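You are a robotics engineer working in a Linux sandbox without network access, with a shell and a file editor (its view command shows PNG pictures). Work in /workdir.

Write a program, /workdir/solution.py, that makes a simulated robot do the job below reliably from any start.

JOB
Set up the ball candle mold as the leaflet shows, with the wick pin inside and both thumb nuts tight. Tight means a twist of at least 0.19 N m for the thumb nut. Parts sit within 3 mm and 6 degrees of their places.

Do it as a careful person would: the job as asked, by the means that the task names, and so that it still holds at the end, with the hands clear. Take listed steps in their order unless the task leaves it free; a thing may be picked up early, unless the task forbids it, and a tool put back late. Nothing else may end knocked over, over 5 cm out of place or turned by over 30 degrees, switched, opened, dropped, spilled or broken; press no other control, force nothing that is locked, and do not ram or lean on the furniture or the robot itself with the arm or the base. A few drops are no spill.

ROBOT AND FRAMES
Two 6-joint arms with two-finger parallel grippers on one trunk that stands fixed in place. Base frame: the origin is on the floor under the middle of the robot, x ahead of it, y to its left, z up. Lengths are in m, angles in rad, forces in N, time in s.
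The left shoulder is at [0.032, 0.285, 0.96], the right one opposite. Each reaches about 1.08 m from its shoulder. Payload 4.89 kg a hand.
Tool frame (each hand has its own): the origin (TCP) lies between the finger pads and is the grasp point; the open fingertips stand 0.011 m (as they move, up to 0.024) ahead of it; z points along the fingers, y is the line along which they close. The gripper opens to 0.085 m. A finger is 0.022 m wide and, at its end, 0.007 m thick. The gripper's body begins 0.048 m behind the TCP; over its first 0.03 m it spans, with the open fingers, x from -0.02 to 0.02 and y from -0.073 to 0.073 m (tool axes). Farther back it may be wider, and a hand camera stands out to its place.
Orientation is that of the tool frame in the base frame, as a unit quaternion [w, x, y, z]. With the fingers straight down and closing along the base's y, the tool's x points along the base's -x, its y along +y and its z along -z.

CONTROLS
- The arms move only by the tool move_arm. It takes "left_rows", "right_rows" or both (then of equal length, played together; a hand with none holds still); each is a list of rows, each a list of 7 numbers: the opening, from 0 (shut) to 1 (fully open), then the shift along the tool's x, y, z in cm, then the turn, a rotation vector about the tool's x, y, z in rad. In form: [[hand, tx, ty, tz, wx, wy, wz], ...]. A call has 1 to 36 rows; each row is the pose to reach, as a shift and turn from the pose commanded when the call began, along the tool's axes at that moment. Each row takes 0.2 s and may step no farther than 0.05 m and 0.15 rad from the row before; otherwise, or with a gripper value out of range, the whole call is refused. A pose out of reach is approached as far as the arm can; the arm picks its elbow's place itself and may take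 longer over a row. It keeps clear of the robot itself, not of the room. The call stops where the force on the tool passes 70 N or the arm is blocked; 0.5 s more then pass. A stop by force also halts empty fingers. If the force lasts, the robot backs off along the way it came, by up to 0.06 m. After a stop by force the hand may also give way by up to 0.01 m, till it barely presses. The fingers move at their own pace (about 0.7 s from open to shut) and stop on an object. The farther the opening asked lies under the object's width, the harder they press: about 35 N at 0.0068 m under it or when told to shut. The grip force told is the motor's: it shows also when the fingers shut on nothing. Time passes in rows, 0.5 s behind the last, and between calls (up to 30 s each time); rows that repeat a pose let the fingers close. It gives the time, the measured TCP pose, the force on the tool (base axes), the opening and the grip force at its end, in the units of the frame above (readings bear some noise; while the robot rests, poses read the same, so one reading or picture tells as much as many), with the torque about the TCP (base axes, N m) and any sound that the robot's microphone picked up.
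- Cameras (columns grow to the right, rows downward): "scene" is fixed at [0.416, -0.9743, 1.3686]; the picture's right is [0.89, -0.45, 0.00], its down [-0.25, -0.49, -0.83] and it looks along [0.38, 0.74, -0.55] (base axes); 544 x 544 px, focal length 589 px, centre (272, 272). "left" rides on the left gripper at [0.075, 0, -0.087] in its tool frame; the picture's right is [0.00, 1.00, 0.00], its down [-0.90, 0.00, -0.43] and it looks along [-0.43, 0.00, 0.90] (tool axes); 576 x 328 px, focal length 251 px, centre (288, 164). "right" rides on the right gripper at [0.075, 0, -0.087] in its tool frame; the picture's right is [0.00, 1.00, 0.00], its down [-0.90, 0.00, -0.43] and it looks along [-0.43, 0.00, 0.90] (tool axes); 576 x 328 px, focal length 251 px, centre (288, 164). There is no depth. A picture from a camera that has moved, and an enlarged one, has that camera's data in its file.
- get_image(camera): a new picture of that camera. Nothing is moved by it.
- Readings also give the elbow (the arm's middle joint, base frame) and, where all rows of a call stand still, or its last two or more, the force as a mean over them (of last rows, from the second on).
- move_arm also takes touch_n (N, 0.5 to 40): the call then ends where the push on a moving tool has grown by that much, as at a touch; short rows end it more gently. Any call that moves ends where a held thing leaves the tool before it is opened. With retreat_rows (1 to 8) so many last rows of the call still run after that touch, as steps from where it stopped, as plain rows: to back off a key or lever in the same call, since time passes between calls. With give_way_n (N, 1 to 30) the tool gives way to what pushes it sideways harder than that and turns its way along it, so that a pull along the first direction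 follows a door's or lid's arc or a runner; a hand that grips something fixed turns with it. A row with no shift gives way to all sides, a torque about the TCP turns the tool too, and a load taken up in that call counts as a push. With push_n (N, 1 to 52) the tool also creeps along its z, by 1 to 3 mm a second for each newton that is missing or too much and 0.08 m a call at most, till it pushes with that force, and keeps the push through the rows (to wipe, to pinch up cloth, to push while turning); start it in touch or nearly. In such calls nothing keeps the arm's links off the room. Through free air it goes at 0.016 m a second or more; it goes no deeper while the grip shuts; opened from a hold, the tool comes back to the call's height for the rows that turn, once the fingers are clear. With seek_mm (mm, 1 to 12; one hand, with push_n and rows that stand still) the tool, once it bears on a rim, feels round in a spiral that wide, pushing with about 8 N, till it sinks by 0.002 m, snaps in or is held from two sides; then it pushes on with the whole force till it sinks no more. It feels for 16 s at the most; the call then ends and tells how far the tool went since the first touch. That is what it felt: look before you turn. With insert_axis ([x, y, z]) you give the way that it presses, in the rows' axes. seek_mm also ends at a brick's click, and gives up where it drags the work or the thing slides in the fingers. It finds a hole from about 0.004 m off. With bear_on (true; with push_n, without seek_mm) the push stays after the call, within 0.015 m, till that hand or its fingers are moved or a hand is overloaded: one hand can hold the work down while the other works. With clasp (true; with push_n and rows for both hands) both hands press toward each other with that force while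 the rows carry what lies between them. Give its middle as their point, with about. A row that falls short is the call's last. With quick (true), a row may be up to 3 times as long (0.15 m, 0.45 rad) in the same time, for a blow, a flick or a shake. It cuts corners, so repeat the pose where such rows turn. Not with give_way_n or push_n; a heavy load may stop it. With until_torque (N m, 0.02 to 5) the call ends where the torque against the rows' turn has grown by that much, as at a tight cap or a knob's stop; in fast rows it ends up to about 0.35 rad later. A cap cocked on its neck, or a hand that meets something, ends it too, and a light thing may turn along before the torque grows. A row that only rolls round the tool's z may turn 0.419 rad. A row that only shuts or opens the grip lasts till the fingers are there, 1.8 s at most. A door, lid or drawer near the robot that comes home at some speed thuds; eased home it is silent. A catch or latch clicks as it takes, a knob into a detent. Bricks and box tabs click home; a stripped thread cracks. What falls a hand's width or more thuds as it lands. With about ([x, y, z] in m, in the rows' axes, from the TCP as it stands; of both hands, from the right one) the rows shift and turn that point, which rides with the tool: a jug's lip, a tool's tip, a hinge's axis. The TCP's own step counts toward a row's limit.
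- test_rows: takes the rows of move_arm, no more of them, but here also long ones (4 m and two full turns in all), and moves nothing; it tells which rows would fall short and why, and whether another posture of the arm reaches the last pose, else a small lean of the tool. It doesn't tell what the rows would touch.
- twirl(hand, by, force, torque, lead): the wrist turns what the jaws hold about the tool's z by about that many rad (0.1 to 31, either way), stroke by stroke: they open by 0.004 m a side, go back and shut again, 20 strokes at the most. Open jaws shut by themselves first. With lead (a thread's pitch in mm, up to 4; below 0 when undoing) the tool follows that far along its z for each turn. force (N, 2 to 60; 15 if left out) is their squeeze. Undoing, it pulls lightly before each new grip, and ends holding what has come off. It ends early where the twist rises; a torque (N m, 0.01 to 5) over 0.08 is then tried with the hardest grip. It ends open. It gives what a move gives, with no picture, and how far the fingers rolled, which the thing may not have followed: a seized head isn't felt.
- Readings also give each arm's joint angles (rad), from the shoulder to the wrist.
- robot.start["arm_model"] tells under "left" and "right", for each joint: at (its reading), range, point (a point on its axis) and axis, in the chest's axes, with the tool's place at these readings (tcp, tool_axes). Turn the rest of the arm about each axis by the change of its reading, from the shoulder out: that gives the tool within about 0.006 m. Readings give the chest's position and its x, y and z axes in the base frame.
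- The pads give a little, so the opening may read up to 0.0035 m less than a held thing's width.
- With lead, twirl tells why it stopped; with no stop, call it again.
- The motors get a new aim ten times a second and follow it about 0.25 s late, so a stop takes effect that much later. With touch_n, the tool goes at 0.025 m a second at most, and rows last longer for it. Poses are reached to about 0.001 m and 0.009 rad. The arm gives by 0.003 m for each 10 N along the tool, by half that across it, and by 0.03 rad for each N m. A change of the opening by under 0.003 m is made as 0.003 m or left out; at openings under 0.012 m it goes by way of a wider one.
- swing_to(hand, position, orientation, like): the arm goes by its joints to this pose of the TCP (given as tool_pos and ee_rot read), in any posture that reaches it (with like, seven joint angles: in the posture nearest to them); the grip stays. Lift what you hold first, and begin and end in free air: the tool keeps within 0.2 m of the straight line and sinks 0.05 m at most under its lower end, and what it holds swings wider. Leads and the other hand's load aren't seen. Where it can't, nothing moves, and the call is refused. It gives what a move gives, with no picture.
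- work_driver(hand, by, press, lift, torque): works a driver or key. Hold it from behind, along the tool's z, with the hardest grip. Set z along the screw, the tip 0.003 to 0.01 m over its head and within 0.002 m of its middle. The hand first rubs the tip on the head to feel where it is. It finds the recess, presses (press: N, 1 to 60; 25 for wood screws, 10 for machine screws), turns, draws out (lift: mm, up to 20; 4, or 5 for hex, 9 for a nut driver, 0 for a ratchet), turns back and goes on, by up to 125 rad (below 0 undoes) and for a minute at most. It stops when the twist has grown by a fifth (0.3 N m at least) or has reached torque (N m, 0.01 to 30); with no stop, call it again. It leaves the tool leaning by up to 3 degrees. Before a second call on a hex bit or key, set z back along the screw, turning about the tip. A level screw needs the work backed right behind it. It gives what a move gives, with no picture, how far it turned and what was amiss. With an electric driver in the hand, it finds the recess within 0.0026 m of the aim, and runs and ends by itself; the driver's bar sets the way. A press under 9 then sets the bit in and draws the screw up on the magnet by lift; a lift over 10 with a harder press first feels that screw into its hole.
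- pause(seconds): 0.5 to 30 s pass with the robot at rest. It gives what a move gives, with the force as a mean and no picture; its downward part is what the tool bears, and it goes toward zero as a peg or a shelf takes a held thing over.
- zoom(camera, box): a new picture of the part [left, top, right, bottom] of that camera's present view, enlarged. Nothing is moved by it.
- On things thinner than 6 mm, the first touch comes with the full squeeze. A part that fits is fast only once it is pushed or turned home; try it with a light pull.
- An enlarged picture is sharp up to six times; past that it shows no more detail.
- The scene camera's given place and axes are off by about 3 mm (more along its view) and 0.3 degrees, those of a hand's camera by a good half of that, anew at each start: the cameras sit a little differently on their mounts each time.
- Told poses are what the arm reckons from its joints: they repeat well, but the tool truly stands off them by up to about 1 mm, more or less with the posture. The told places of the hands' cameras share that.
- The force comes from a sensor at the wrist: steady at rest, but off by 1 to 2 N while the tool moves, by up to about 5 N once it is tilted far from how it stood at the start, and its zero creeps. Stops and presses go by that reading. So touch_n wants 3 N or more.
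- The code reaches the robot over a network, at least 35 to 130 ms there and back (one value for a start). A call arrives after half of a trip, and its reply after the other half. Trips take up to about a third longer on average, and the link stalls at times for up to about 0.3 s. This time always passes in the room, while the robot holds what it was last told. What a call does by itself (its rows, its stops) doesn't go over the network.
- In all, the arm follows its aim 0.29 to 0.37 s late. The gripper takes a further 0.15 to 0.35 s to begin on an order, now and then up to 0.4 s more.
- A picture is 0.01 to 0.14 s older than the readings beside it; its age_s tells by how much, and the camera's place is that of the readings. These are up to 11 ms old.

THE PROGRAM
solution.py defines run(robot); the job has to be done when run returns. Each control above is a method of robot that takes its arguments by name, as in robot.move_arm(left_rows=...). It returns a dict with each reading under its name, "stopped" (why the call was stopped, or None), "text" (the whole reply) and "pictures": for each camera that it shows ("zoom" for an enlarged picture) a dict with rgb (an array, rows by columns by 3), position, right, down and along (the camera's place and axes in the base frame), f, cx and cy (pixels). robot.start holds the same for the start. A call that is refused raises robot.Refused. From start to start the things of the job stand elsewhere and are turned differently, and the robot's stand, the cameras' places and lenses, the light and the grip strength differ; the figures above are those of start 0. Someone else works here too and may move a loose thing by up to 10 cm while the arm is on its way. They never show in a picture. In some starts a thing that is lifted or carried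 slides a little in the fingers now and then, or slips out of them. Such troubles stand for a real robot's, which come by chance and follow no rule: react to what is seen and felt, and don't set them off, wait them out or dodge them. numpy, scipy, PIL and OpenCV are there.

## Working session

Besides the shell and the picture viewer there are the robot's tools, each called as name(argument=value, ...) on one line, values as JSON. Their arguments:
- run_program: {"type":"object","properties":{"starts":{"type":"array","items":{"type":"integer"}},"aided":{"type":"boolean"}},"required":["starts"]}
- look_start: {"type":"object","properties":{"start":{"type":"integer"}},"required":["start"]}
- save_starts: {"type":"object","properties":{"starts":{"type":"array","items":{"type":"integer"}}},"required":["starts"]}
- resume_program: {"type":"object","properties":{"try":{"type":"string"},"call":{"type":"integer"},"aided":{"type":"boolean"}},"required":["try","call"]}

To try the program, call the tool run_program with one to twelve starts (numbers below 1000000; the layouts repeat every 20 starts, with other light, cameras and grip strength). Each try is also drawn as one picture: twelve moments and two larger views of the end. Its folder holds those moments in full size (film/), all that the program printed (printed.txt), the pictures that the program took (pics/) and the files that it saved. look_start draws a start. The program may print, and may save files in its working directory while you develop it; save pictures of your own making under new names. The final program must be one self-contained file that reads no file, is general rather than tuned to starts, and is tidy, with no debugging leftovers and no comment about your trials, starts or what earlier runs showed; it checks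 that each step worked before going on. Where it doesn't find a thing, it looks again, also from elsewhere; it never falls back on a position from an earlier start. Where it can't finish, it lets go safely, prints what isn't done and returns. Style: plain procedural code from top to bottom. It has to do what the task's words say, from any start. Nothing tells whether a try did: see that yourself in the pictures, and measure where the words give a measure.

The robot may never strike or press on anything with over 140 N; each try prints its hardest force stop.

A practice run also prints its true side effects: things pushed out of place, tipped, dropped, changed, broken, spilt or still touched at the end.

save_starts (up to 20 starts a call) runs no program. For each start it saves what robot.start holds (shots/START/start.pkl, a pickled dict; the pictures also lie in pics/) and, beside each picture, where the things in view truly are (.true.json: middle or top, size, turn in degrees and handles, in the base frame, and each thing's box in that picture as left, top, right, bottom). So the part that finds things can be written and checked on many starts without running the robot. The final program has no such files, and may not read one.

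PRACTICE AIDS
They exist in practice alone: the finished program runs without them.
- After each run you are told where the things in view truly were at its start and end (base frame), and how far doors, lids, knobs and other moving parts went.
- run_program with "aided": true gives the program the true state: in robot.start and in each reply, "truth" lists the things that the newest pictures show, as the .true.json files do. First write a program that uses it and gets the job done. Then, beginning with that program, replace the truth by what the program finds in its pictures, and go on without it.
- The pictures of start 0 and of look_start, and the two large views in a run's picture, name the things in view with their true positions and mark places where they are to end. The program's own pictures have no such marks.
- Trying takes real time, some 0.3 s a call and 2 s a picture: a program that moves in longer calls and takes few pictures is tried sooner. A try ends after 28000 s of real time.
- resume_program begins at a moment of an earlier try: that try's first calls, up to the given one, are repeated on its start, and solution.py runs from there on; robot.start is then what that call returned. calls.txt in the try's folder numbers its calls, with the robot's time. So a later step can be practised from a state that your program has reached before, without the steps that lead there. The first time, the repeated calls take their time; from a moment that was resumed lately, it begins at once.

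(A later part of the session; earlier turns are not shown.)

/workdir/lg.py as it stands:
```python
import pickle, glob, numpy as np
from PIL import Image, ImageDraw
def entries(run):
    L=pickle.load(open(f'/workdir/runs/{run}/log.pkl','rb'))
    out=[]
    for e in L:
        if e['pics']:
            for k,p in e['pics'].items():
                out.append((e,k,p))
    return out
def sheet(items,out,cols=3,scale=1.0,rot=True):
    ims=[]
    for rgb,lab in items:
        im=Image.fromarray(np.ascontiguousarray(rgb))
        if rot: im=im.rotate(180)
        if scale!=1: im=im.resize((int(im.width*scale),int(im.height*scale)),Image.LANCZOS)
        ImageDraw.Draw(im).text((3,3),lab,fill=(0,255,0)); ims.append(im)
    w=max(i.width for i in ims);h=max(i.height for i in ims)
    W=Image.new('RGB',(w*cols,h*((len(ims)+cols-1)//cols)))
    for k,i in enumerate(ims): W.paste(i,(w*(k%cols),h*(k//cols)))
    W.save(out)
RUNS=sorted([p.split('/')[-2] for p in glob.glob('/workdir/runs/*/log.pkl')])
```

```bash
cd /workdir; cat src/d_arms.py src/e_sight.py
```

```text
# ---------------------------------------------------------------- what the arms can reach

def posture(hand, tools):
    """For tool poses: how far the arm is stretched, how far its last joint is rolled, and points along
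    the wrist's housing, from the hand to the forearm."""
    shoulder, way = np.array([0.06, 0.42 * SIDES[hand], 0.96]), tools[..., :3, 2]
    wrist = tools[..., :3, 3] - 0.242 * way
    x, y, _ = np.moveaxis(wrist - shoulder, -1, 0)
    heading = np.arctan2(y, x) + SIDES[hand] * np.arcsin(0.1333 / np.hypot(x, y))
    across = np.stack([-np.sin(heading), np.cos(heading), 0 * heading], -1)
    link = unit(np.cross(across, way))
    knuckle = wrist + 0.0997 * link
    housing = np.stack([wrist] + [knuckle + offset * SIDES[hand] * across for offset in (0, 0.07, 0.1333)], -2)
    roll = np.arctan2(-(link * tools[..., :3, 1]).sum(-1), (link * tools[..., :3, 0]).sum(-1))
    return np.linalg.norm(housing[..., -1, :] - shoulder, axis=-1), roll, housing


def room_gap(points):
    """How far points are from the bench, the wall, the leaning leaflet and the next table with its things."""
    x, y, z = np.moveaxis(points, -1, 0)
    before = 0.44 * (z - BENCH) - 0.9 * (x - 0.715)
    blocks = [[y + 0.303, np.abs(before + 0.032) - 0.032, z - 1.005], [y + 0.335, before, z - 1.005],
              [0.28 - y, z - 0.8], [0.4 - y, 0.72 - x, z - 1.02]]
    return np.minimum.reduce([z - BENCH, WALL - x] + [np.linalg.norm(np.maximum(sides, 0), axis=0) for sides in blocks])


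def hand_balls(hand, tools, width):
    """Centres and radii of balls that cover the fingertips' corners, knuckles, camera, body and wrist."""
    out = width / 2 + 0.007
    balls = np.array([(x, y, fingertip(width) - 0.002, 0) for x in (-0.011, 0.011) for y in (-out, out)]
                     + [(0, y, -0.07, 0.022) for y in (-0.05, 0.05)]
                     + [(0.08, 0, -0.1, 0.028), (-0.04, 0, -0.1, 0.024), (0, 0, -0.13, 0.043)])
    centres = balls[:, :3] @ np.swapaxes(tools[..., :3, :3], -1, -2) + tools[..., None, :3, 3]
    return np.concatenate([centres, posture(hand, tools)[2]], -2), np.append(balls[:, 3], [0.046, 0.05, 0.05, 0.05])


def strain(hand, tools, width, reach=0.808):
    """How awkward the tool poses are for the arm: infinite out of reach or against the room or the other hand."""
    stretch, roll, _ = posture(hand, tools)
    centres, radii = hand_balls(hand, tools, width)
    gaps = room_gap(centres) - radii
    other = "left" if hand == "right" else "right"
    nearest = cKDTree(hand_balls(other, ARMS[other].tool, OPEN)[0]).query(centres[..., 8:11, :])[0].min(-1)
    cramped = np.exp(-gaps[..., 4:].min(-1).clip(0) / 0.006)
    cost = (np.maximum(stretch - 0.76, 0) / 0.05) ** 2 + 0.03 * roll ** 2 + cramped
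    return np.where((stretch < reach) & (np.abs(roll) < 2.95) & (gaps.min(-1) > 0) & (nearest > 0.11), cost, np.inf)


def skins(without=()):
    """Points all over the known things."""
    return np.vstack([[[0, 0, 0]]] + [to_base(place, SHAPES[name].skin) for name, place in THINGS.items()
                                      if name not in without])


def collides(tool, width, points, margin):
    return in_hand(to_frame(tool, points), width, margin).any()


# ---------------------------------------------------------------- moving the arms

def note(reply):
    """Keeps the arms' readings."""
    for hand, arm in ARMS.items():
        if hand + "_ee_rot" in reply:
            turn = Rotation.from_quat(np.roll(reply[hand + "_ee_rot"], -1)).as_rotvec()
            arm.tool, arm.width = pose(arm.offset + reply[hand + "_tool_pos"], turn), reply[hand + "_opening"]
    return reply


def follow(robot, hand, path, step=0.04, **options):
    """Moves the tool through the poses, with the fingers as last asked. Tells whether something stopped it."""
    arm = ARMS[hand]
    poses = [arm.tool]
    for end in path:
        start = poses[-1]
        shift, turn = end[:3, 3] - start[:3, 3], turn_between(start, end)
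        count = int(max(np.linalg.norm(shift) / step, np.linalg.norm(turn) / 0.135)) + 1
        poses += [moved(start, shift * k / count, turn * k / count) for k in range(1, count + 1)]
    for first in range(0, len(poses) - 1, 20):
        rows = [[arm.opening / OPEN, *(100 * local[:3, 3]), *turn_between(np.eye(4), local)]
                for local in np.linalg.inv(poses[first]) @ np.array(poses[first + 1:first + 21])]
        stopped = note(robot.move_arm(**{hand + "_rows": np.round(rows, 5).tolist()}, **options))["stopped"]
        if arm.load and (arm.width < arm.opening + 0.0015 or "left the tool" in (stopped or "")):
            name, arm.load = arm.load, None
            THINGS[name] = arm.tool @ arm.held
            raise Setback(f"the {name} has slipped out of the fingers")
        if stopped:
            return True
    return False


def set_fingers(robot, hand, opening):
    ARMS[hand].opening = opening
    follow(robot, hand, [ARMS[hand].tool])


def settle(robot, hand, target):
    """Brings the tool to a near pose within half a millimetre, unless it meets something on the way, and tells
    whether it did. Tiny tilts free joints that stick."""
    arm = ARMS[hand]
    if follow(robot, hand, [target], 0.005, touch_n=6):
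        return False
    for attempt in range(6):
        shift, turn = target[:3, 3] - arm.tool[:3, 3], turn_between(arm.tool, target)
        if np.linalg.norm(shift * [1, 1, 0.3]) < (0.5 + 0.05 * attempt) * MM and np.linalg.norm(turn) < 0.009:
            break
        follow(robot, hand, [moved(arm.tool, 0.7 * shift, 0.5 * turn + RNG.uniform(-0.003, 0.003, 3) * [1, 1, 0])])
    return True


def glide(hand, start, end, bulge):
    """Tool poses from one to the other, bulging out on the way, with the last joint rolling the way it can."""
    rolls = posture(hand, np.array([start, end]))[1]
    swing = abs(rolls[1] - rolls[0]) + np.linalg.norm(end[:3, 2] - start[:3, 2])
    share = np.linspace(0, 1, int(max(apart(start, end)[0] / 0.015, swing / 0.1)) + 3)[:, None]
    tools = pose(start[:3, 3] + share * (end - start)[:3, 3] + np.sin(np.pi * share) * bulge)
    way = unit(start[:3, 2] + share * (end - start)[:3, 2])
    side = unit(np.cross(way, [-1, 0, 0]))
    tools[:, :3, :3] = np.stack([np.cross(side, way), side, way], -1)
    return tools @ spin(rolls[0] + share[:, 0] * (rolls[1] - rolls[0]) - posture(hand, tools)[1])


def load_passes(load, path, things):
    """Whether the load (points in the tool's frame) stays over the bench all along the path, and clear of the room
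    and the things."""
    spots = load @ np.swapaxes(path[:, :3, :3], 1, 2) + path[:, None, :3, 3]
    gaps = np.minimum(room_gap(spots).min(1), spots[..., 0].mean(1) - BENCH_FRONT - 0.012)
    return spots[..., 2].min() > BENCH + 0.008 and gaps.min() > min(0.008, gaps[0] - MM, gaps[-1] - MM) \
        and all(np.isinf(things.query(points, distance_upper_bound=0.009)[0]).all() for points in spots)


def way_across(hand, start, end, width, name=None, held=None):
    """The shortest clear path from straight above one tool pose to straight above another, for an empty hand or
    one that holds the named part like that; None where there is none."""
    points = skins([name])
    things = cKDTree(points)
    bulges = np.array([(0, 0, 0), (-0.03, 0, 0), (-0.06, 0, 0), (0, 0.04, 0), (0, -0.04, 0), (-0.04, 0.08, 0),
                       (0, 0, 0.03), (-0.04, 0, 0.06)])
    ways = [(rise, bulge) for rise in np.arange(0, 0.24, 0.008) for bulge in bulges]
    for rise, bulge in sorted(ways, key=lambda way: way[0] + np.linalg.norm(way[1])):
        height = min(start[2, 3], end[2, 3]) + rise
        path = glide(hand, *[moved(tool, UP * max(0, height - tool[2, 3])) for tool in (start, end)], bulge)
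        if np.isfinite(strain(hand, path[1:], width, 0.816)).all() \
                and (not name or load_passes(to_base(held, SHAPES[name].skin), path, things)) \
                and not any(collides(tool, width, points, 0.007) for tool in path):
            return path
    return None


def travel(robot, hand, end, opening):
    """Takes the empty hand up, across and down to the pose, and its fingers to that opening on the way."""
    arm = ARMS[hand]
    path = way_across(hand, arm.tool, end, opening)
    if path is None:
        raise Setback("there is no clear way for the hand")
    if path[0, 2, 3] > arm.tool[2, 3] + 0.002:
        follow(robot, hand, path[:1], 0.01)
    arm.opening = opening
    if follow(robot, hand, path[1:]) or apart(arm.tool, path[-1])[0] > 0.01:
        raise Setback("the hand has not arrived")
    if apart(path[-1], end)[0] > MM:
        follow(robot, hand, [end], 0.01)


def home(hand):
    """Where a hand waits: clear of the bench, with all of it in view."""
    return moved(pointing((0.68, 0.22 * SIDES[hand], 1.07), 0, 0.32), turn=(-0.4 * SIDES[hand], 0, 0))


def at_home(hand):
    distance, angle = apart(ARMS[hand].tool, home(hand))
    return distance < 0.01 and angle < 0.05


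def go_home(robot, hand):
    if not at_home(hand):
        travel(robot, hand, home(hand), OPEN)


# ---------------------------------------------------------------- keeping track of the things

def camera_of(picture):
    return np.vstack([np.column_stack([picture[key] for key in ("right", "down", "along", "position")]), [0, 0, 0, 1]])


def look(robot, hand, points):
    """An enlarged view of the points and a little round them from that hand's camera."""
    arm = ARMS[hand]
    lens = SimpleNamespace(camera=arm.tool @ arm.lens, f=arm.f, centre=arm.frame / 2)
    pixels = project(lens, points[:, None] + 0.012 * np.vstack([np.eye(3), -np.eye(3)])).reshape(-1, 2)
    low, high = np.clip([pixels.min(0), pixels.max(0)], 0, arm.frame)
    box = arm.frame * max(((high - low) / arm.frame).max(), 1 / 6)
    corner = np.clip((low + high - box) / 2, 0, arm.frame - box)
    picture = robot.zoom(camera=hand, box=np.append(corner, corner + box).round(1).tolist())["pictures"]["zoom"]
    camera = moved(camera_of(picture) @ arm.mount, arm.offset + arm.home_offset * at_home(hand))
    return make_view(picture, camera, [(other.tool, other.width) for other in ARMS.values()])


def look_at(robot, names):
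    """Views of those things from both hands."""
    points = skins([name for name in THINGS if name not in names])[1::10]
    return [look(robot, hand, points) for hand in ARMS]


def region_corners(region):
    return np.array([(x, y, BENCH + 0.02) for x, _ in region for _, y in region])


def look_from_home(robot):
    HOME_VIEWS.update({region: [look(robot, hand, region_corners(region)) for hand in ARMS] for region in REGIONS})


def keepsakes():
    """As much of the newest views from home as it takes to tell later what has changed."""
    return {region: [SimpleNamespace(rgb=view.rgb, camera=view.camera, f=view.f, centre=view.centre) for view in views]
            for region, views in HOME_VIEWS.items()}


def home_views(name, region):
    """The newest views of a half of the bench, marked with what has changed since the thing was last seen."""
    if name not in SIGHTINGS:
        return HOME_VIEWS[region]
    earlier, place = SIGHTINGS[name]
    return [with_changes(*pair, to_base(place, SHAPES[name].skin)) for pair in zip(HOME_VIEWS[region], earlier[region])]


def is_sure(name):
    """Whether a thing shows plainly in the newest views."""
    return name in SIGHTINGS and SIGHTINGS[name][0][REGIONS[0]][0].rgb is HOME_VIEWS[REGIONS[0]][0].rgb


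def others_than(name):
    return [(SHAPES[other], place) for other, place in THINGS.items() if other != name]


def refine(views, name, guess, slack=0.003, is_base=False):
    """The score and the pose of a thing that lies about as guessed. One that may as well stand upright does. The
    stand, the board and a part that serves as a base can only have slid."""
    model, others, results = SHAPES[name], others_than(name), []
    slides, swing = is_base or name not in PARTS, min(1.3 * slack / model.size, 0.15)
    if tilt_of(guess) < 0.2 or slides:
        upright = pose(guess[:3, 3]) @ spin(np.arctan2(guess[1, 0], guess[0, 0]))
        if slides:
            upright[2, 3] = seat(name)[2, 3] if name in PARTS else BENCH
        play = [slack, slack, 1e-5 if slides else slack, 1e-4, 1e-4, swing]
        place, score = fit(views, model, upright, play, others)
        results.append((score, place))
    if not slides:
        place, score = fit(views, model, guess, [slack] * 3 + [swing] * 3, others)
        results.append((score * (0.92 if tilt_of(place) < 0.2 else 1), place))
    return best_of([(score * plausibility(views, model, place, others), place) for score, place in results])


def confirm(robot, name, guess):
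    """The score and the pose of a thing that may lie about as guessed, from enlarged views of that place."""
    return refine([look(robot, hand, to_base(guess, SHAPES[name].skin[:100])) for hand in ARMS], name, guess)


def tilts_to_try(name):
    """The tilts at which a thing is sought, round by round: upright, at rest on its side, then anyhow."""
    model = SHAPES[name]
    if name not in PARTS:
        return [[0], [], [], []]
    tilts = np.arange(0.3, np.pi, 0.3) if model.is_round else np.arange(0.2, np.pi, 0.2)
    return [[0], model.rests, tilts[:11 if model.is_round else 4], tilts[11 if model.is_round else 4:]]


def best_of(finds):
    return max(finds, key=lambda find: find[0], default=(0, None))


def seek(robot, best):
    """Searches the views from home for things. Takes and updates, for each, the best (score, pose) so far."""
    for stage in range(4):
        for name in best:
            model, tilts, others = SHAPES[name], tilts_to_try(name)[stage], others_than(name)
            if best[name][0] >= (SURE if stage < 3 else FAIR) or len(tilts) == 0:
                continue
            views = {region: home_views(name, region) for region in REGIONS}
            found = [find for region in REGIONS for find in search(views[region], model, region, tilts, others)]
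            for score, place in sorted(found, key=lambda find: -find[0])[:3]:
                if best[name][0] < SURE and score > 0.2:
                    score, place = confirm(robot, name, place)
                    score *= is_new(sum(views.values(), []), model, place, others)
                    best[name] = best_of([best[name], (score, place)])
            if best[name][0] >= SURE:
                THINGS[name] = best[name][1]


def update(robot, names):
    """Finds those things again, where they were or else anywhere; one that isn't found is forgotten. The stand
    may be half hidden by parts not yet found."""
    best = dict.fromkeys(names, (0, None))
    for name in [name for name in names if name in THINGS]:
        score, place = refine(sum(HOME_VIEWS.values(), []), name, THINGS[name])
        if score < SURE:
            score, place = confirm(robot, name, THINGS[name])
        best[name] = (score * (1.2 if apart(THINGS[name], place)[0] < 0.003 else 1), place)
    for name, (score, place) in best.items():
        THINGS[name] = place
        if score < SURE:
            del THINGS[name]
    seek(robot, best)
    for name, (score, place) in best.items():
        if score > (0.7 if name == "stand" else 1) * FAIR:
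            THINGS[name] = place
        if score >= SURE:
            SIGHTINGS[name] = keepsakes(), place


def look_closer(robot, name):
    """Seeks a thing in views from several sides above it: where it seems to be, then over each half of the bench."""
    model, regions = SHAPES[name], list(REGIONS)
    if name in THINGS:
        middle = to_base(THINGS.pop(name), model.middle)[:2]
        regions.insert(0, (middle - 0.03, middle + 0.03))
    for region in regions:
        x, y = np.clip(np.mean(region, 0), (0.77, -0.2), (0.86, 0.18))
        hand, half = ("left", REGIONS[0]) if y > -0.04 else ("right", REGIONS[1])
        corners = region_corners(np.add(region, [[-model.size / 2], [model.size / 2]]))
        views, best = list(home_views(name, half)), (0, None)
        for heading in (-1.1, 0, 1.1):
            for back in (0, 0.02, 0.04, 0.08):
                outlook = pointing((x - 0.03 * abs(heading) - back, y - 0.03 * heading, 0.97), heading, 0.1)
                if way_across(hand, ARMS[hand].tool, outlook, OPEN) is not None:
                    travel(robot, hand, outlook, OPEN)
                    views.append(look(robot, hand, corners))
                    break
        go_home(robot, hand)
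        for tilts in tilts_to_try(name):
            if best[0] < SURE and len(tilts):
                best = best_of([best, *search(views, model, region, tilts, others_than(name))])
        if best[0] > 0.8 * FAIR:
            THINGS[name] = best_of([best, refine(views[2:] or views, name, best[1])])[1]
            return
    raise Setback(f"the {name} is nowhere to be seen")


def seat(name):
    """Where a part belongs on the stand as it now stands."""
    along_stand, height, _, base = SEATS[name]
    stand = THINGS["stand"]
    centre = np.append(THINGS.get(base, stand)[:2, 3], BENCH + height)
    return pose(centre, turn_between(np.eye(4), stand)) @ pose((along_stand, 0, 0))


def nearest_alike(name, place, goal):
    """Of the poses that look the same as the goal, the one nearest to the part's."""
    local = goal[:3, :3].T @ place[:3, :3]
    angle = np.arctan2(local[1, 0] - local[0, 1], local[0, 0] + local[1, 1])
    return goal @ spin(angle if SHAPES[name].is_round else np.pi * np.round(angle / np.pi))


def squared(name, place):
    """The same pose, but for a round part with its y axis level, so that level fingers can shut on it."""
    return place @ spin(np.arctan2(place[2, 1], place[2, 0]) * SHAPES[name].is_round)


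def is_seated(name, above):
    """Whether a part sits in its seat, or at most so far above it. A nut may have run down its stud."""
    if name not in THINGS or SEATS[name][3] not in THINGS:
        return False
    goal = nearest_alike(name, THINGS[name], seat(name))
    x, y, z = to_frame(goal, THINGS[name][:3, 3])
    return np.hypot(x, y) < 0.003 and -0.003 - 0.006 * (name in NUTS) < z < above and apart(goal, THINGS[name])[1] < 0.1


def is_covered(name, seated):
    """Whether a seated part is shut in by one that came after it, so that it can neither move nor be seen well."""
    cover = {"lower half": "gasket", "wick pin": "dome", "gasket": "dome", "dome": NUTS[0]}.get(name)
    return name in seated and cover in THINGS and apart(THINGS[cover], seat(cover))[0] < 0.02


def pin_stands(robot):
    """Whether the wick pin's tip shows over the dome's neck."""
    model, place, others = SHAPES["wick pin"], seat("wick pin"), others_than("wick pin")
    views = [look(robot, hand, to_base(place, np.outer([0.08, 0.105], UP))) for hand in ARMS]
    return fit(views, model, place, [MM, MM, MM, 0.03, 0.03, 1e-4], others, place)[1] > 0.14


def move_with_stand(seated):
    for name in seated:
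        THINGS[name] = moved(seat(name), UP * (THINGS[name] - seat(name))[2, 3] * (name in NUTS))


def update_stand(robot, seated):
    before = THINGS.get("stand", spin(np.pi / 2))
    update(robot, ["stand"])
    try:
        if "stand" not in THINGS:
            look_closer(robot, "stand")
    finally:
        THINGS["stand"] = nearest_alike("stand", before, THINGS.get("stand", before))
    move_with_stand(seated)


def survey(robot, seated, tight):
    """Looks over the bench from home. Takes the parts that were last seen seated, and gives those that are."""
    look_from_home(robot)
    update_stand(robot, seated)
    update(robot, [name for name in EASIEST_FIRST if name not in seated])
    update_stand(robot, seated)
    fast = [name for name in seated if name in tight or is_covered(name, seated)]
    if "wick pin" in fast and not set(seated) & set(NUTS) and not pin_stands(robot):
        fast.remove("wick pin")
    update(robot, [name for name in seated if name not in fast])
    return [name for name in PARTS if name in fast or is_seated(name, 0.006 if name == "wick pin" else 0.0035)]


def calibrate(robot):
    """Finds the stand, and from views all round it how each camera sits and how the hands' frames differ."""
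    look_from_home(robot)
    update_stand(robot, [])
    places, mounts = {}, {}
    for hand in ARMS:
        views = []
        for heading in (-0.9, 0, 0.9):
            travel(robot, hand, pointing((0.8, -0.03, 0.93), heading * SIDES[hand], 0), OPEN)
            views.append(look(robot, hand, skins()[1::10]))
        go_home(robot, hand)
        mounts[hand], places[hand], score = fit_mount(views, SHAPES["stand"], THINGS["stand"])
        if score < SURE:
            raise Setback("the views of the stand do not agree")
    stand = moved(places["right"], (places["left"] - places["right"])[:3, 3] / 2)
    for hand, arm in ARMS.items():
        arm.mount, arm.offset = mounts[hand], (stand - places[hand])[:3, 3]
        arm.tool = moved(arm.tool, arm.offset)
    for arm, view in zip(ARMS.values(), look_at(robot, ["stand"])):
        arm.home_offset = (stand - refine([view], "stand", stand)[1])[:3, 3]
    THINGS["stand"] = stand
```

```bash
cd /workdir; cat inject.py; cat v.sh; cat rp.py | head -40; for s in 82 84 89; do echo == $s; cut -c1-220 runs/024_start$s/printed.txt | tail -40; done
```

```text
# ---- practice only: drop each part once at a random moment of its carry; the nuts are not run down
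import os as _os
_R = np.random.default_rng(int.from_bytes(_os.urandom(4), "little")); _I = {"left": {n: 1 for n in PARTS}, "at": None}
_carry0 = carry
def carry(robot, hand, place):
    name = ARMS[hand].load
    if _I["left"].get(name) and _R.random() < 0.85:
        _I["left"][name] -= 1; _I["at"] = _R.choice(["lift", "glide", "hover"], p=[0.2, 0.6, 0.2])
    try:
        _carry0(robot, hand, place)
        if _I["at"]:
            _I["at"] = "now"; follow(robot, hand, [ARMS[hand].tool])
    finally: _I["at"] = None
def _fault(s, name, kw):
    at = _I["at"]
    if name == "move_arm" and (at == "now" or at == "lift" and kw.get("touch_n") == 10 or at in ("lift", "glide") and kw.get("touch_n") == 6):
        key = "left_rows" if "left_rows" in kw else "right_rows"; rows = kw[key]; k = int(_R.integers(len(rows) // 2 if at == "lift" else 0, len(rows))) + 1
        _I["at"] = None; r = s.r.move_arm(**dict(kw, **{key: rows[:k]})); _T["n"] += 1
        w = r[key[:-4] + "opening"]; _p("INJECT", at, r[key[:-4] + "tool_pos"])
        s.r.move_arm(**{key: [[min(1, (w + 0.01) / OPEN), 0, 0, 0, 0, 0, 0]]}); _T["n"] += 1
        return {key: [[rows[0][0], 0, 0, 0, 0, 0, 0]]}
    return kw
def tighten(robot, name):
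    return True
#!/bin/bash
# condensed log: v.sh run [from] [to]
awk -v a=${2:-0} -v b=${3:-99999} '/^\[[0-9]+ /{n=substr($1,2)+0} {if(n>=a&&n<=b) print}' runs/$1/out.txt | grep -v -E "  search" | sed -e 's/  */ /g' -e 's/stopped in row \([0-9]*\) ([a-z]* hand): the force on the tool.*/touch \1/' | cut -c1-260
import glob,pickle,time,json,sys
from PIL import Image
from lg import sheet
for f in sorted(glob.glob('/workdir/src/*.py')): exec(open(f).read())
np.set_printoptions(precision=1,suppress=True,linewidth=170)
SHAPES.update(make_shapes())
for h in SIDES: ARMS[h]=SimpleNamespace(offset=np.zeros(3),tool=home(h),load=None,width=OPEN,opening=OPEN)
def ps(P): return "(%.1f %.1f %.1f y%.0f t%.1f)" % (*(P[:3, 3] * 1e3), np.degrees(np.arctan2(P[1, 0], P[0, 0])), np.degrees(tilt_of(P)))
class Run:
    def __init__(s,run):
        s.run=run; s.L=pickle.load(open(f'/workdir/runs/{run}/log2.pkl','rb')); s.V={e[1]:e for e in s.L if e[0]=='view'}
        s.F=dict(zip(s.V,sorted(glob.glob(f'/workdir/runs/{run}/pics/*_zoom.png'),key=lambda f:int(f.split('/')[-1][:-9]))[-len(s.V):]))
    def view(s,n):
        _,_,hand,pic,cam,hands,things,truth=s.V[n]
        v=make_view(dict(pic,rgb=np.array(Image.open(s.F[n]).convert('RGB'))),cam,hands)
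        v.hand,v.things,v.truth,v.n=hand,things,truth,n; return v
    def at(s,kind,n=None,name=None): return [e for e in s.L if e[0]==kind and (n is None or e[1]==n) and (name is None or e[3]==name)]
def draw(v,things,k=1,names=None):
    im=cv2.resize(np.uint8(v.rgb),None,fx=k,fy=k,interpolation=cv2.INTER_CUBIC); items=[(SHAPES[n],P) for n,P in things.items()]
    for n,P in things.items():
        if names is not None and n not in names: continue
        pts,_=outline(SHAPES[n],P,v.camera[:3,3]); s=visible(v,pts,items)
        for u in project(v,pts[s]):
            x,y=(u+0.5)*k-0.5; cv2.circle(im,(int(x*16),int(y*16)),10,(0,255,0),-1,cv2.LINE_AA,4)
    return im
def crop(v,im,p,k,r):
    u=((project(v,p)+0.5)*k).astype(int); im=np.pad(im,((r,r),(r,r),(0,0))); u=np.clip(u,0,np.array(im.shape[1::-1])-2*r); return im[u[1]:u[1]+2*r,u[0]:u[0]+2*r]
if __name__=='__main__':
    R=Run(sys.argv[1]); ims=[]
    for a in sys.argv[2:]:
        v=R.view(int(a.rstrip('o'))); later=[e for e in R.L if e[0] in('view',) and e[1]>v.n+3]
        ims.append((draw(v,later[0][6] if a.endswith('oo') and later else v.things) if a.endswith('o') else np.uint8(v.rgb),a+v.hand))
    sheet(ims,'/workdir/pics/a.png',2)
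== 82
676 Not done: placing the cup
real 1849s 308MB
== 84
965 Not done: placing the cup
real 2477s 297MB
== 89
496 Not done: placing the wick pin, placing 
real 1355s 288MB
```

```bash
cd /workdir; for s in 82 84 89; do echo == $s; grep -n -E "INJECT|Setback|thud|sound" runs/024_start$s/out.txt | cut -c1-200 | tail -30; done
```

```text
== 82
29:[59 86] INJECT glide [0.7876, 0.1463, 0.8407]
30:[61 90] PRINT Setback: the lower half has slipped out of the fingers
46:[95 177] PRINT Setback: the lower half has slipped out of the fingers
59:[137 241] INJECT glide [0.8661, -0.108, 0.8803]
60:[139 247] PRINT Setback: the wick pin has slipped out of the fingers
77:[191 318] INJECT glide [0.8922, -0.1358, 0.8718]
78:[193 327] PRINT Setback: the gasket has slipped out of the fingers
94:[245 421] INJECT now [0.7495, -0.0508, 0.7998]
95:[247 424] PRINT Setback: the second nut has slipped out of the fingers
103:[269 451] INJECT lift [0.8018, -0.1576, 0.8066]
104:[271 456] PRINT Setback: the first nut has slipped out of the fingers
130:[375 594] PRINT Setback: the dome has slipped out of the fingers
172:[507 779] INJECT glide [0.8247, 0.0161, 0.9009]
173:[509 789] PRINT Setback: the cup has slipped out of the fingers
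187:[532 838] PRINT Setback: the cup is nowhere to be seen
201:[550 897] PRINT Setback: the cup is nowhere to be seen
215:[568 955] PRINT Setback: the cup is nowhere to be seen
229:[586 1025] PRINT Setback: the cup is nowhere to be seen
243:[604 1080] PRINT Setback: the cup is nowhere to be seen
257:[622 1135] PRINT Setback: the cup is nowhere to be seen
271:[640 1196] PRINT Setback: the cup is nowhere to be seen
285:[658 1248] PRINT Setback: the cup is nowhere to be seen
299:[676 1302] PRINT Setback: the cup is nowhere to be seen
== 84
43:[108 161] INJECT lift [0.8582, -0.1637, 0.8662]
45:[112 174] PRINT Setback: the wick pin has slipped out of the fingers
75:[196 322] INJECT glide [0.9001, -0.2047, 0.8376]
76:[198 327] PRINT Setback: the gasket has slipped out of the fingers
105:[299 483] INJECT glide [0.8646, 0.004, 0.9296]
106:[301 494] PRINT Setback: the dome has slipped out of the fingers
149:[427 704] INJECT lift [0.7772, -0.1649, 0.8582]
150:[429 711] PRINT Setback: the first nut has slipped out of the fingers
170:[484 788] INJECT glide [0.8524, -0.1249, 0.8431]
171:[486 794] PRINT Setback: the second nut has slipped out of the fingers
206:[587 942] INJECT glide [0.8712, -0.0657, 0.9122]
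207:[589 951] PRINT Setback: the cup has slipped out of the fingers
== 89
29:[57 81] INJECT lift [0.7674, 0.1475, 0.8241]
30:[59 87] PRINT Setback: the lower half has slipped out of the fingers
52:[128 195] INJECT lift [0.8356, -0.1492, 0.8644]
54:[134 209] PRINT Setback: the wick pin lies badly in the hand
91:[196 381] PRINT Setback: the fingers have not got hold of the wick pin
143:[277 575] PRINT Setback: the fingers have not got hold of the wick pin
158:[301 624] PRINT Setback: the fingers have not got hold of the wick pin
185:[344 718] PRINT Setback: the fingers have not got hold of the wick pin
200:[369 766] PRINT Setback: the fingers have not got hold of the wick pin
215:[394 815] PRINT Setback: the fingers have not got hold of the wick pin
241:[439 916] PRINT Setback: the fingers have not got hold of the wick pin
256:[464 965] PRINT Setback: the fingers have not got hold of the wick pin
271:[492 1017] PRINT Setback: the fingers have not got hold of the wick pin
```

```bash
cd /workdir; ./v.sh 024_start89 120 300 | cut -c1-230; echo; ./v.sh 024_start84 585 680 | cut -c1-230
```

```text
[121 186] refine wick pin 0.63 (837 -148 745.6 y44 t0) err [-1.1 0. 0.6] y0 T0
[126 193] refine wick pin 0.63 (837 -148 745.3 y44 t0) err [-1.1 0. 0.3] y0 T0
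[127 195] TOOK wick pin 0.0032
[128 195] INJECT lift [0.8356, -0.1492, 0.8644]
[134 209] held 0.23/0.45(34) (868 8 776.0 y72 t34) mv [33.3 17.2 3.8] 34 err [34.1 16.7 25.7] y0 T41 S60 [-1. -0.2 0. ] y0 L39 [-1.5 -0.2 -1. ] y0
[134 209] PRINT Setback: the wick pin lies badly in the hand
[136 209] held 0.45/0.47(34) (868 8 776.4 y72 t34) mv [ 0.4 -0.2 0.4] 0 err [34.2 16.6 26. ] y-0 T41
[143 225] held 0.31/0.31(34) (751 -59 760.7 y9 t0) mv [ 0. -0. -0.] 0 err [ 39.2 -24.5 -0.3] y0 T75
[159 238] SURVEY l 32s B77 G68 C69 F71 N62 D64 wick pin:LOST(0.06 0.05 0.48 0.50 0.50) S68 L54
[166 288] refine wick pin 0.58 (931 248 740.0 y93 t91) err [254.3 334.3 735.4] y0 T93
[166 288] CLOSER wick pin (931 248 740.0 y93 t91) err [254.3 334.3 735.4] y0 T93 33s
[166 288] PLAN wick pin None 0s
[166 288] PLAN wick pin None 0s
[166 288] PLAN wick pin None 0s
[166 288] PLAN wick pin None 0s
[166 288] PLAN wick pin None 0s
[166 288] PLAN wick pin None 0s
[166 288] NUDGE wick pin left (876 231 766.2 y-120 t163) [-38.9 -38.9 0. ] False 1s
[171 330] move_arm left F [1.0, 1.0, 0.8] M [-0.09, 0.12, 0.03] w 0.0 touch 9
[178 340] SURVEY l 2s B77 G68 C69 F71 N62 D63 W51 !(929 248 739.6 y0 t90) err [252.2 334.1 735.7] y-0 T93 S68 L55
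[185 360] refine wick pin 0.19 (914 248 739.2 y96 t90) err [236.8 334.5 734.8] y-0 T93
[185 360] CLOSER wick pin (916 248 740.0 y89 t90) err [239.3 334.1 736.1] y0 T93 7s
[185 360] PLAN wick pin None 0s
[185 360] PLAN wick pin None 0s
[185 360] PLAN wick pin None 0s
[185 360] PLAN wick pin None 0s
[185 360] PLAN wick pin left 9.35 [ 0. 0. 90.] tool (823 248 764.3 y180 t165) end (747 81 775.2 y-150 t168) 0s
[189 373] refine wick pin 0.44 (916 248 739.6 y7 t90) err [238.6 334.4 735.7] y0 T93
[189 373] refine wick pin 0.44 (915 248 739.7 y33 t90) err [237.6 334.4 735.8] y0 T93
[193 379] move_arm left F [0.0, 0.6, 0.5] M [-0.11, -0.03, -0.02] w 0.0253 touch 8
[195 379] refine wick pin 0.42 (915 248 739.8 y153 t90) err [238.4 334.2 735.8] y-0 T93
[196 381] PRINT Setback: the fingers have not got hold of the wick pin
[204 390] SURVEY l 3s B77 G69 C68 F71 N61 D64 W52 !(913 248 739.7 y16 t90) err [235.7 334. 735.8] y0 T93 S68 L55
[211 409] refine wick pin 0.28 (832 248 738.8 y91 t90) err [263. 334.4 734.7] y-0 T93
[211 409] CLOSER wick pin (828 248 740.2 y87 t90) err [258.7 333.7 736.5] y0 T93 6s
[211 409] PLAN wick pin None 0s
[211 409] PLAN wick pin None 0s
[211 409] PLAN wick pin None 0s
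[211 409] PLAN wick pin None 0s
[211 409] PLAN wick pin None 0s
[211 409] PLAN wick pin None 0s
[211 409] NUDGE wick pin left (874 254 766.4 y90 t163) [-15.3 -37. 0. ] False 1s
[223 438] SURVEY l 3s B76 G68 C69 F70 N63 D64 W51 !(830 248 739.8 y4 t90) err [260.9 334.1 735.8] y-0 T93 S68 L55
[230 458] refine wick pin 0.51 (823 248 739.5 y-83 t89) err [254.4 333.8 736.3] y-0 T93
[230 458] CLOSER wick pin (818 248 740.6 y-88 t90) err [248.7 333.7 736.9] y-0 T93 6s
[230 458] PLAN wick pin None 0s
[230 458] PLAN wick pin None 0s
[230 458] PLAN wick pin None 0s
[230 458] PLAN wick pin None 0s
[230 458] PLAN wick pin None 0s
[230 458] PLAN wick pin None 0s
[230 458] NUDGE wick pin left (854 223 766.8 y120 t163) [-21. -50.8 0. ] False 1s
[241 487] SURVEY l 3s B77 G68 C69 F71 N62 D64 W52 !(820 248 739.9 y177 t90) err [250.6 333.9 736. ] y-0 T93 S68 L56
[248 506] refine wick pin 0.54 (795 249 738.6 y-81 t89) err [226.2 333.9 735.7] y-0 T93
[248 506] CLOSER wick pin (795 249 738.6 y-81 t89) err [226.2 333.9 735.7] y-0 T93 6s
[248 506] PLAN wick pin None 0s
[248 506] PLAN wick pin None 0s
[248 506] PLAN wick pin None 0s
[248 506] PLAN wick pin None 0s
[248 506] PLAN wick pin None 0s
[248 506] PLAN wick pin None 0s
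[248 506] NUDGE wick pin left (832 219 764.9 y-120 t163) [ -0. -55. 0.] False 1s
[253 525] move_arm left F [0.6, 1.4, 0.5] M [-0.17, 0.07, -0.01] w 0.0 touch 9
[260 536] SURVEY l 3s B76 G68 C69 F71 N62 D64 W54 !(797 248 739.8 y3 t90) err [228. 334.2 735.7] y-0 T93 S69 L55
[267 555] refine wick pin 0.09 (876 248 739.1 y-98 t90) err [199.2 334.5 734.7] y0 T93
[267 555] CLOSER wick pin (878 248 739.8 y-93 t90) err [201.3 334.2 735.7] y-0 T93 7s
[267 555] PLAN wick pin None 0s
[267 555] PLAN wick pin None 0s
[267 555] PLAN wick pin None 0s
[267 555] PLAN wick pin None 0s
[267 555] PLAN wick pin left 11.11 [ 0. 0. 90.] tool (780 248 763.5 y180 t175) end (738 79 775.3 y-165 t178) 0s
[271 568] refine wick pin 0.45 (879 248 739.8 y2 t90) err [201.6 334.3 735.9] y-0 T93
[271 568] refine wick pin 0.45 (879 248 739.8 y14 t90) err [201.6 334.3 735.9] y-0 T93
[274 574] move_arm left F [-0.4, 0.7, 1.0] M [-0.08, -0.09, -0.02] w 0.0255 touch 8
[276 574] refine wick pin 0.47 (878 248 740.0 y170 t90) err [201.1 334.2 736. ] y0 T93
[277 575] PRINT Setback: the fingers have not got hold of the wick pin
[284 584] SURVEY l 3s B77 G68 C69 F70 N62 D64 W56 !(877 248 740.0 y175 t90) err [200. 334.1 735.9] y-0 T93 S68 L55
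[291 603] refine wick pin 0.38 (784 249 738.4 y-85 t89) err [214.7 334.3 734.9] y-0 T93
[291 603] CLOSER wick pin (778 248 739.9 y-88 t90) err [208.8 333.9 736.2] y-0 T93 7s
[291 603] PLAN wick pin None 0s
[291 603] PLAN wick pin None 0s
[291 603] PLAN wick pin None 0s
[291 603] PLAN wick pin None 0s
[291 603] PLAN wick pin left 10.06 [ 0. 0. 40.] tool (814 248 764.2 y180 t165) end (796 109 772.3 y30 t162) 0s
[295 616] refine wick pin 0.43 (780 249 740.0 y-2 t90) err [210.8 334.4 736. ] y0 T93
[295 616] refine wick pin 0.43 (781 249 740.0 y-19 t90) err [211.9 334.4 735.9] y-0 T93
[298 622] move_arm left F [0.3, 1.5, 0.3] M [-0.21, -0.01, -0.06] w 0.0253 touch 8
[300 622] refine wick pin 0.40 (780 249 739.8 y-1 t90) err [210.7 334.5 735.7] y0 T93

[585 940] TOOK cup 0.0472
[587 942] INJECT glide [0.8712, -0.0657, 0.9122]
[589 951] PRINT Setback: the cup has slipped out of the fingers
[604 958] SURVEY lwgdfn 10s B79 C66**** (957 -38 746.1 y18 t59) S70
[612 986] refine cup 0.73 (957 -38 746.2 y14 t59) err [-0.1 -0.7 0.2] y0 T59
[612 986] CLOSER cup (957 -38 746.2 y14 t59) err [-0.1 -0.7 0.2] y0 T59 10s
[612 986] PLAN cup None 0s
[612 986] PLAN cup None 0s
[612 986] PLAN cup None 0s
[612 986] PLAN cup None 0s
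[612 986] PLAN cup None 1s
[612 986] PLAN cup None 0s
[612 986] NUDGE cup right (959 -56 811.8 y-150 t163) [-27.7 11.5 0. ] True 1s
[622 1016] move_arm right F [0.4, -0.7, 1.7] M [0.1, 0.13, 0.05] w 0.0 touch 14
[630 1027] SURVEY lwgdfn 1s B79 C53 (962 -37 746.0 y123 t59) S69
[638 1045] refine cup 0.72 (961 -36 746.5 y14 t59) err [-0.4 -0.8 0.5] y-0 T59
[638 1045] CLOSER cup (961 -36 746.5 y14 t59) err [-0.4 -0.8 0.5] y-0 T59 9s
[638 1045] PLAN cup None 0s
[638 1045] PLAN cup None 0s
[638 1045] PLAN cup None 0s
[638 1045] PLAN cup None 0s
[638 1045] PLAN cup None 1s
[638 1045] PLAN cup None 0s
[638 1045] NUDGE cup right (964 -54 811.5 y-150 t163) [-27.7 11.5 0. ] True 1s
[642 1068] move_arm right F [0.6, -1.1, 1.0] M [0.16, 0.13, 0.08] w 0.0 touch 14
[650 1079] SURVEY lwgdfn 1s B79 C53 (962 -37 745.9 y124 t59) S70
[658 1097] refine cup 0.72 (962 -36 746.2 y19 t59) err [-0.3 0. 0.2] y-0 T59
[658 1097] CLOSER cup (962 -36 746.2 y19 t59) err [-0.3 0. 0.2] y-0 T59 9s
[658 1097] PLAN cup None 0s
[658 1097] PLAN cup None 0s
[658 1097] PLAN cup None 0s
[658 1097] PLAN cup None 0s
[658 1097] PLAN cup None 1s
[658 1097] PLAN cup None 0s
[658 1097] NUDGE cup right (943 -27 788.0 y-150 t163) [ 16.1 -38.8 0. ] False 1s
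[678 1133] SURVEY lwgdfn 8s B79 C65*** (958 -80 746.3 y19 t59) S71
```

```bash
cd /workdir; grep -n -E "INJECT|Setback|NUDGE|PLAN.* [0-9]" runs/024_start88/out.txt | cut -c1-200 | tail -40; sed -n 1,30p t10.py; cat ed.py
```

```text
140:[378 684] PLAN second nut None 8s
141:[378 684] PLAN second nut None 0s
142:[378 684] PLAN second nut None 0s
143:[378 684] NUDGE second nut right (792 -141 798.2 y-90 t163) [-21.2  21.2   0. ] True 1s
149:[400 737] PLAN second nut None 8s
150:[400 737] PLAN second nut None 0s
151:[400 737] PLAN second nut None 0s
152:[400 737] NUDGE second nut left (782 -133 797.9 y150 t146) [-21.2 -21.2   0. ] True 1s
158:[422 794] PLAN second nut None 9s
159:[422 794] PLAN second nut None 0s
160:[422 794] PLAN second nut None 0s
161:[422 794] NUDGE second nut right (781 -143 797.9 y-30 t146) [-21.2 -21.2   0. ] True 1s
167:[445 855] PLAN second nut None 9s
168:[445 855] PLAN second nut None 0s
169:[445 855] PLAN second nut None 0s
170:[445 855] NUDGE second nut right (780 -151 798.0 y60 t146) [-21.2  21.2   0. ] True 1s
176:[469 912] PLAN second nut None 8s
177:[469 912] PLAN second nut None 0s
178:[469 912] PLAN second nut None 0s
179:[469 912] NUDGE second nut right (786 -123 797.9 y-30 t146) [-21.2 -21.2   0. ] True 1s
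185:[491 969] PLAN second nut None 8s
186:[491 969] PLAN second nut None 0s
187:[491 969] PLAN second nut None 0s
188:[491 969] NUDGE second nut right (791 -136 797.9 y60 t163) [-21.2  21.2   0. ] True 1s
194:[515 1029] PLAN second nut None 8s
195:[515 1029] PLAN second nut None 0s
196:[515 1029] PLAN second nut None 0s
197:[515 1029] NUDGE second nut right (775 -148 797.8 y180 t146) [-21.2 -21.2   0. ] True 1s
203:[539 1083] PLAN second nut None 8s
204:[539 1083] PLAN second nut None 0s
205:[539 1083] PLAN second nut None 0s
206:[539 1083] NUDGE second nut right (787 -142 797.9 y-120 t146) [-21.2 -21.2   0. ] True 1s
212:[563 1139] PLAN second nut None 7s
213:[563 1139] PLAN second nut None 0s
214:[563 1139] PLAN second nut None 0s
215:[563 1139] NUDGE second nut left (802 -129 797.9 y90 t146) [-21.2  21.2   0. ] True 1s
221:[590 1199] PLAN second nut None 7s
222:[590 1199] PLAN second nut None 0s
223:[590 1199] PLAN second nut None 0s
224:[590 1199] NUDGE second nut right (800 -133 797.9 y150 t163) [-21.2 -21.2   0. ] True 1s
from rp import *
def state(R,n):
    """things and arms as they were at call n"""
    v=R.V[max(k for k in R.V if k<=n)]; THINGS.clear(); THINGS.update(v[6])
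    for s in R.at('survey'):
        if v[1]<=s[1]<=n: THINGS.clear(); THINGS.update(s[3])
    for h in SIDES: ARMS[h].load=None
    note([e for e in R.L if e[0]=='call' and e[1]<=n][-1][4])
def why(hand,end,width):
    arm=ARMS[hand]; points=skins([arm.load]); things=cKDTree(points)
    for rise in (0,0.04,0.08,0.12,0.16):
        height=min(arm.tool[2,3],end[2,3])+rise; path=glide(hand,*[moved(t,UP*max(0,height-t[2,3])) for t in (arm.tool,end)],np.zeros(3))
        st,roll,_=posture(hand,path); c,r=hand_balls(hand,path,width); g=(room_gap(c)-r)
        print(rise,len(path),'stretch %.3f@%d roll %.2f gap %.3f ball%d'%(st.max(),st.argmax(),abs(roll).max(),g.min(),g.min(0).argmin()),''.join('.' if np.isfinite(s) else 'X' for s in strain(hand,path,width,0.816)),''.join('C' if collides(t,width,points,0.007) else '.' for t in path), arm.load and load_passes(arm,path,things))
if __name__=='__main__':
    R=Run('018_start24'); state(R,276); w=plan_to_seat('gasket'); print(w.hand); why(w.hand,moved(THINGS['gasket']@np.linalg.inv(w.held),w.lift),w.grip.opening)
    R=Run('018_start21'); state(R,334); w=plan_on_bench('first nut'); arm=ARMS[w.hand]; arm.tool=THINGS['first nut']@np.linalg.inv(w.held); arm.load='first nut'; arm.held=w.held; print(w.hand,ps(arm.tool),ps(w.goal@np.linalg.inv(w.held))); why(w.hand,moved(w.goal,UP*0.02)@np.linalg.inv(w.held),w.grip.width)
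    R=Run('018_start32'); state(R,606); arm=ARMS['right']; arm.load='cup'; arm.held=np.linalg.inv(arm.tool)@THINGS['cup']; arm.grip=grips('cup')[0]; g=spare_spot('right'); print(ps(arm.tool),ps(g@np.linalg.inv(arm.held))); why('right',moved(g,UP*0.02)@np.linalg.inv(arm.held),arm.width)
def sub(f,a,b):
    p='/workdir/'+(f if f.startswith('dev') else 'src/'+f); s=open(p).read(); assert s.count(a)==1,(f,s.count(a),a); open(p,'w').write(s.replace(a,b))
def between(f,a,b,new):
    p='/workdir/'+(f if f.startswith('dev') else 'src/'+f); s=open(p).read(); i=s.index(a); j=s.index(b,i) if b else len(s); open(p,'w').write(s[:i]+new+s[j:])
```

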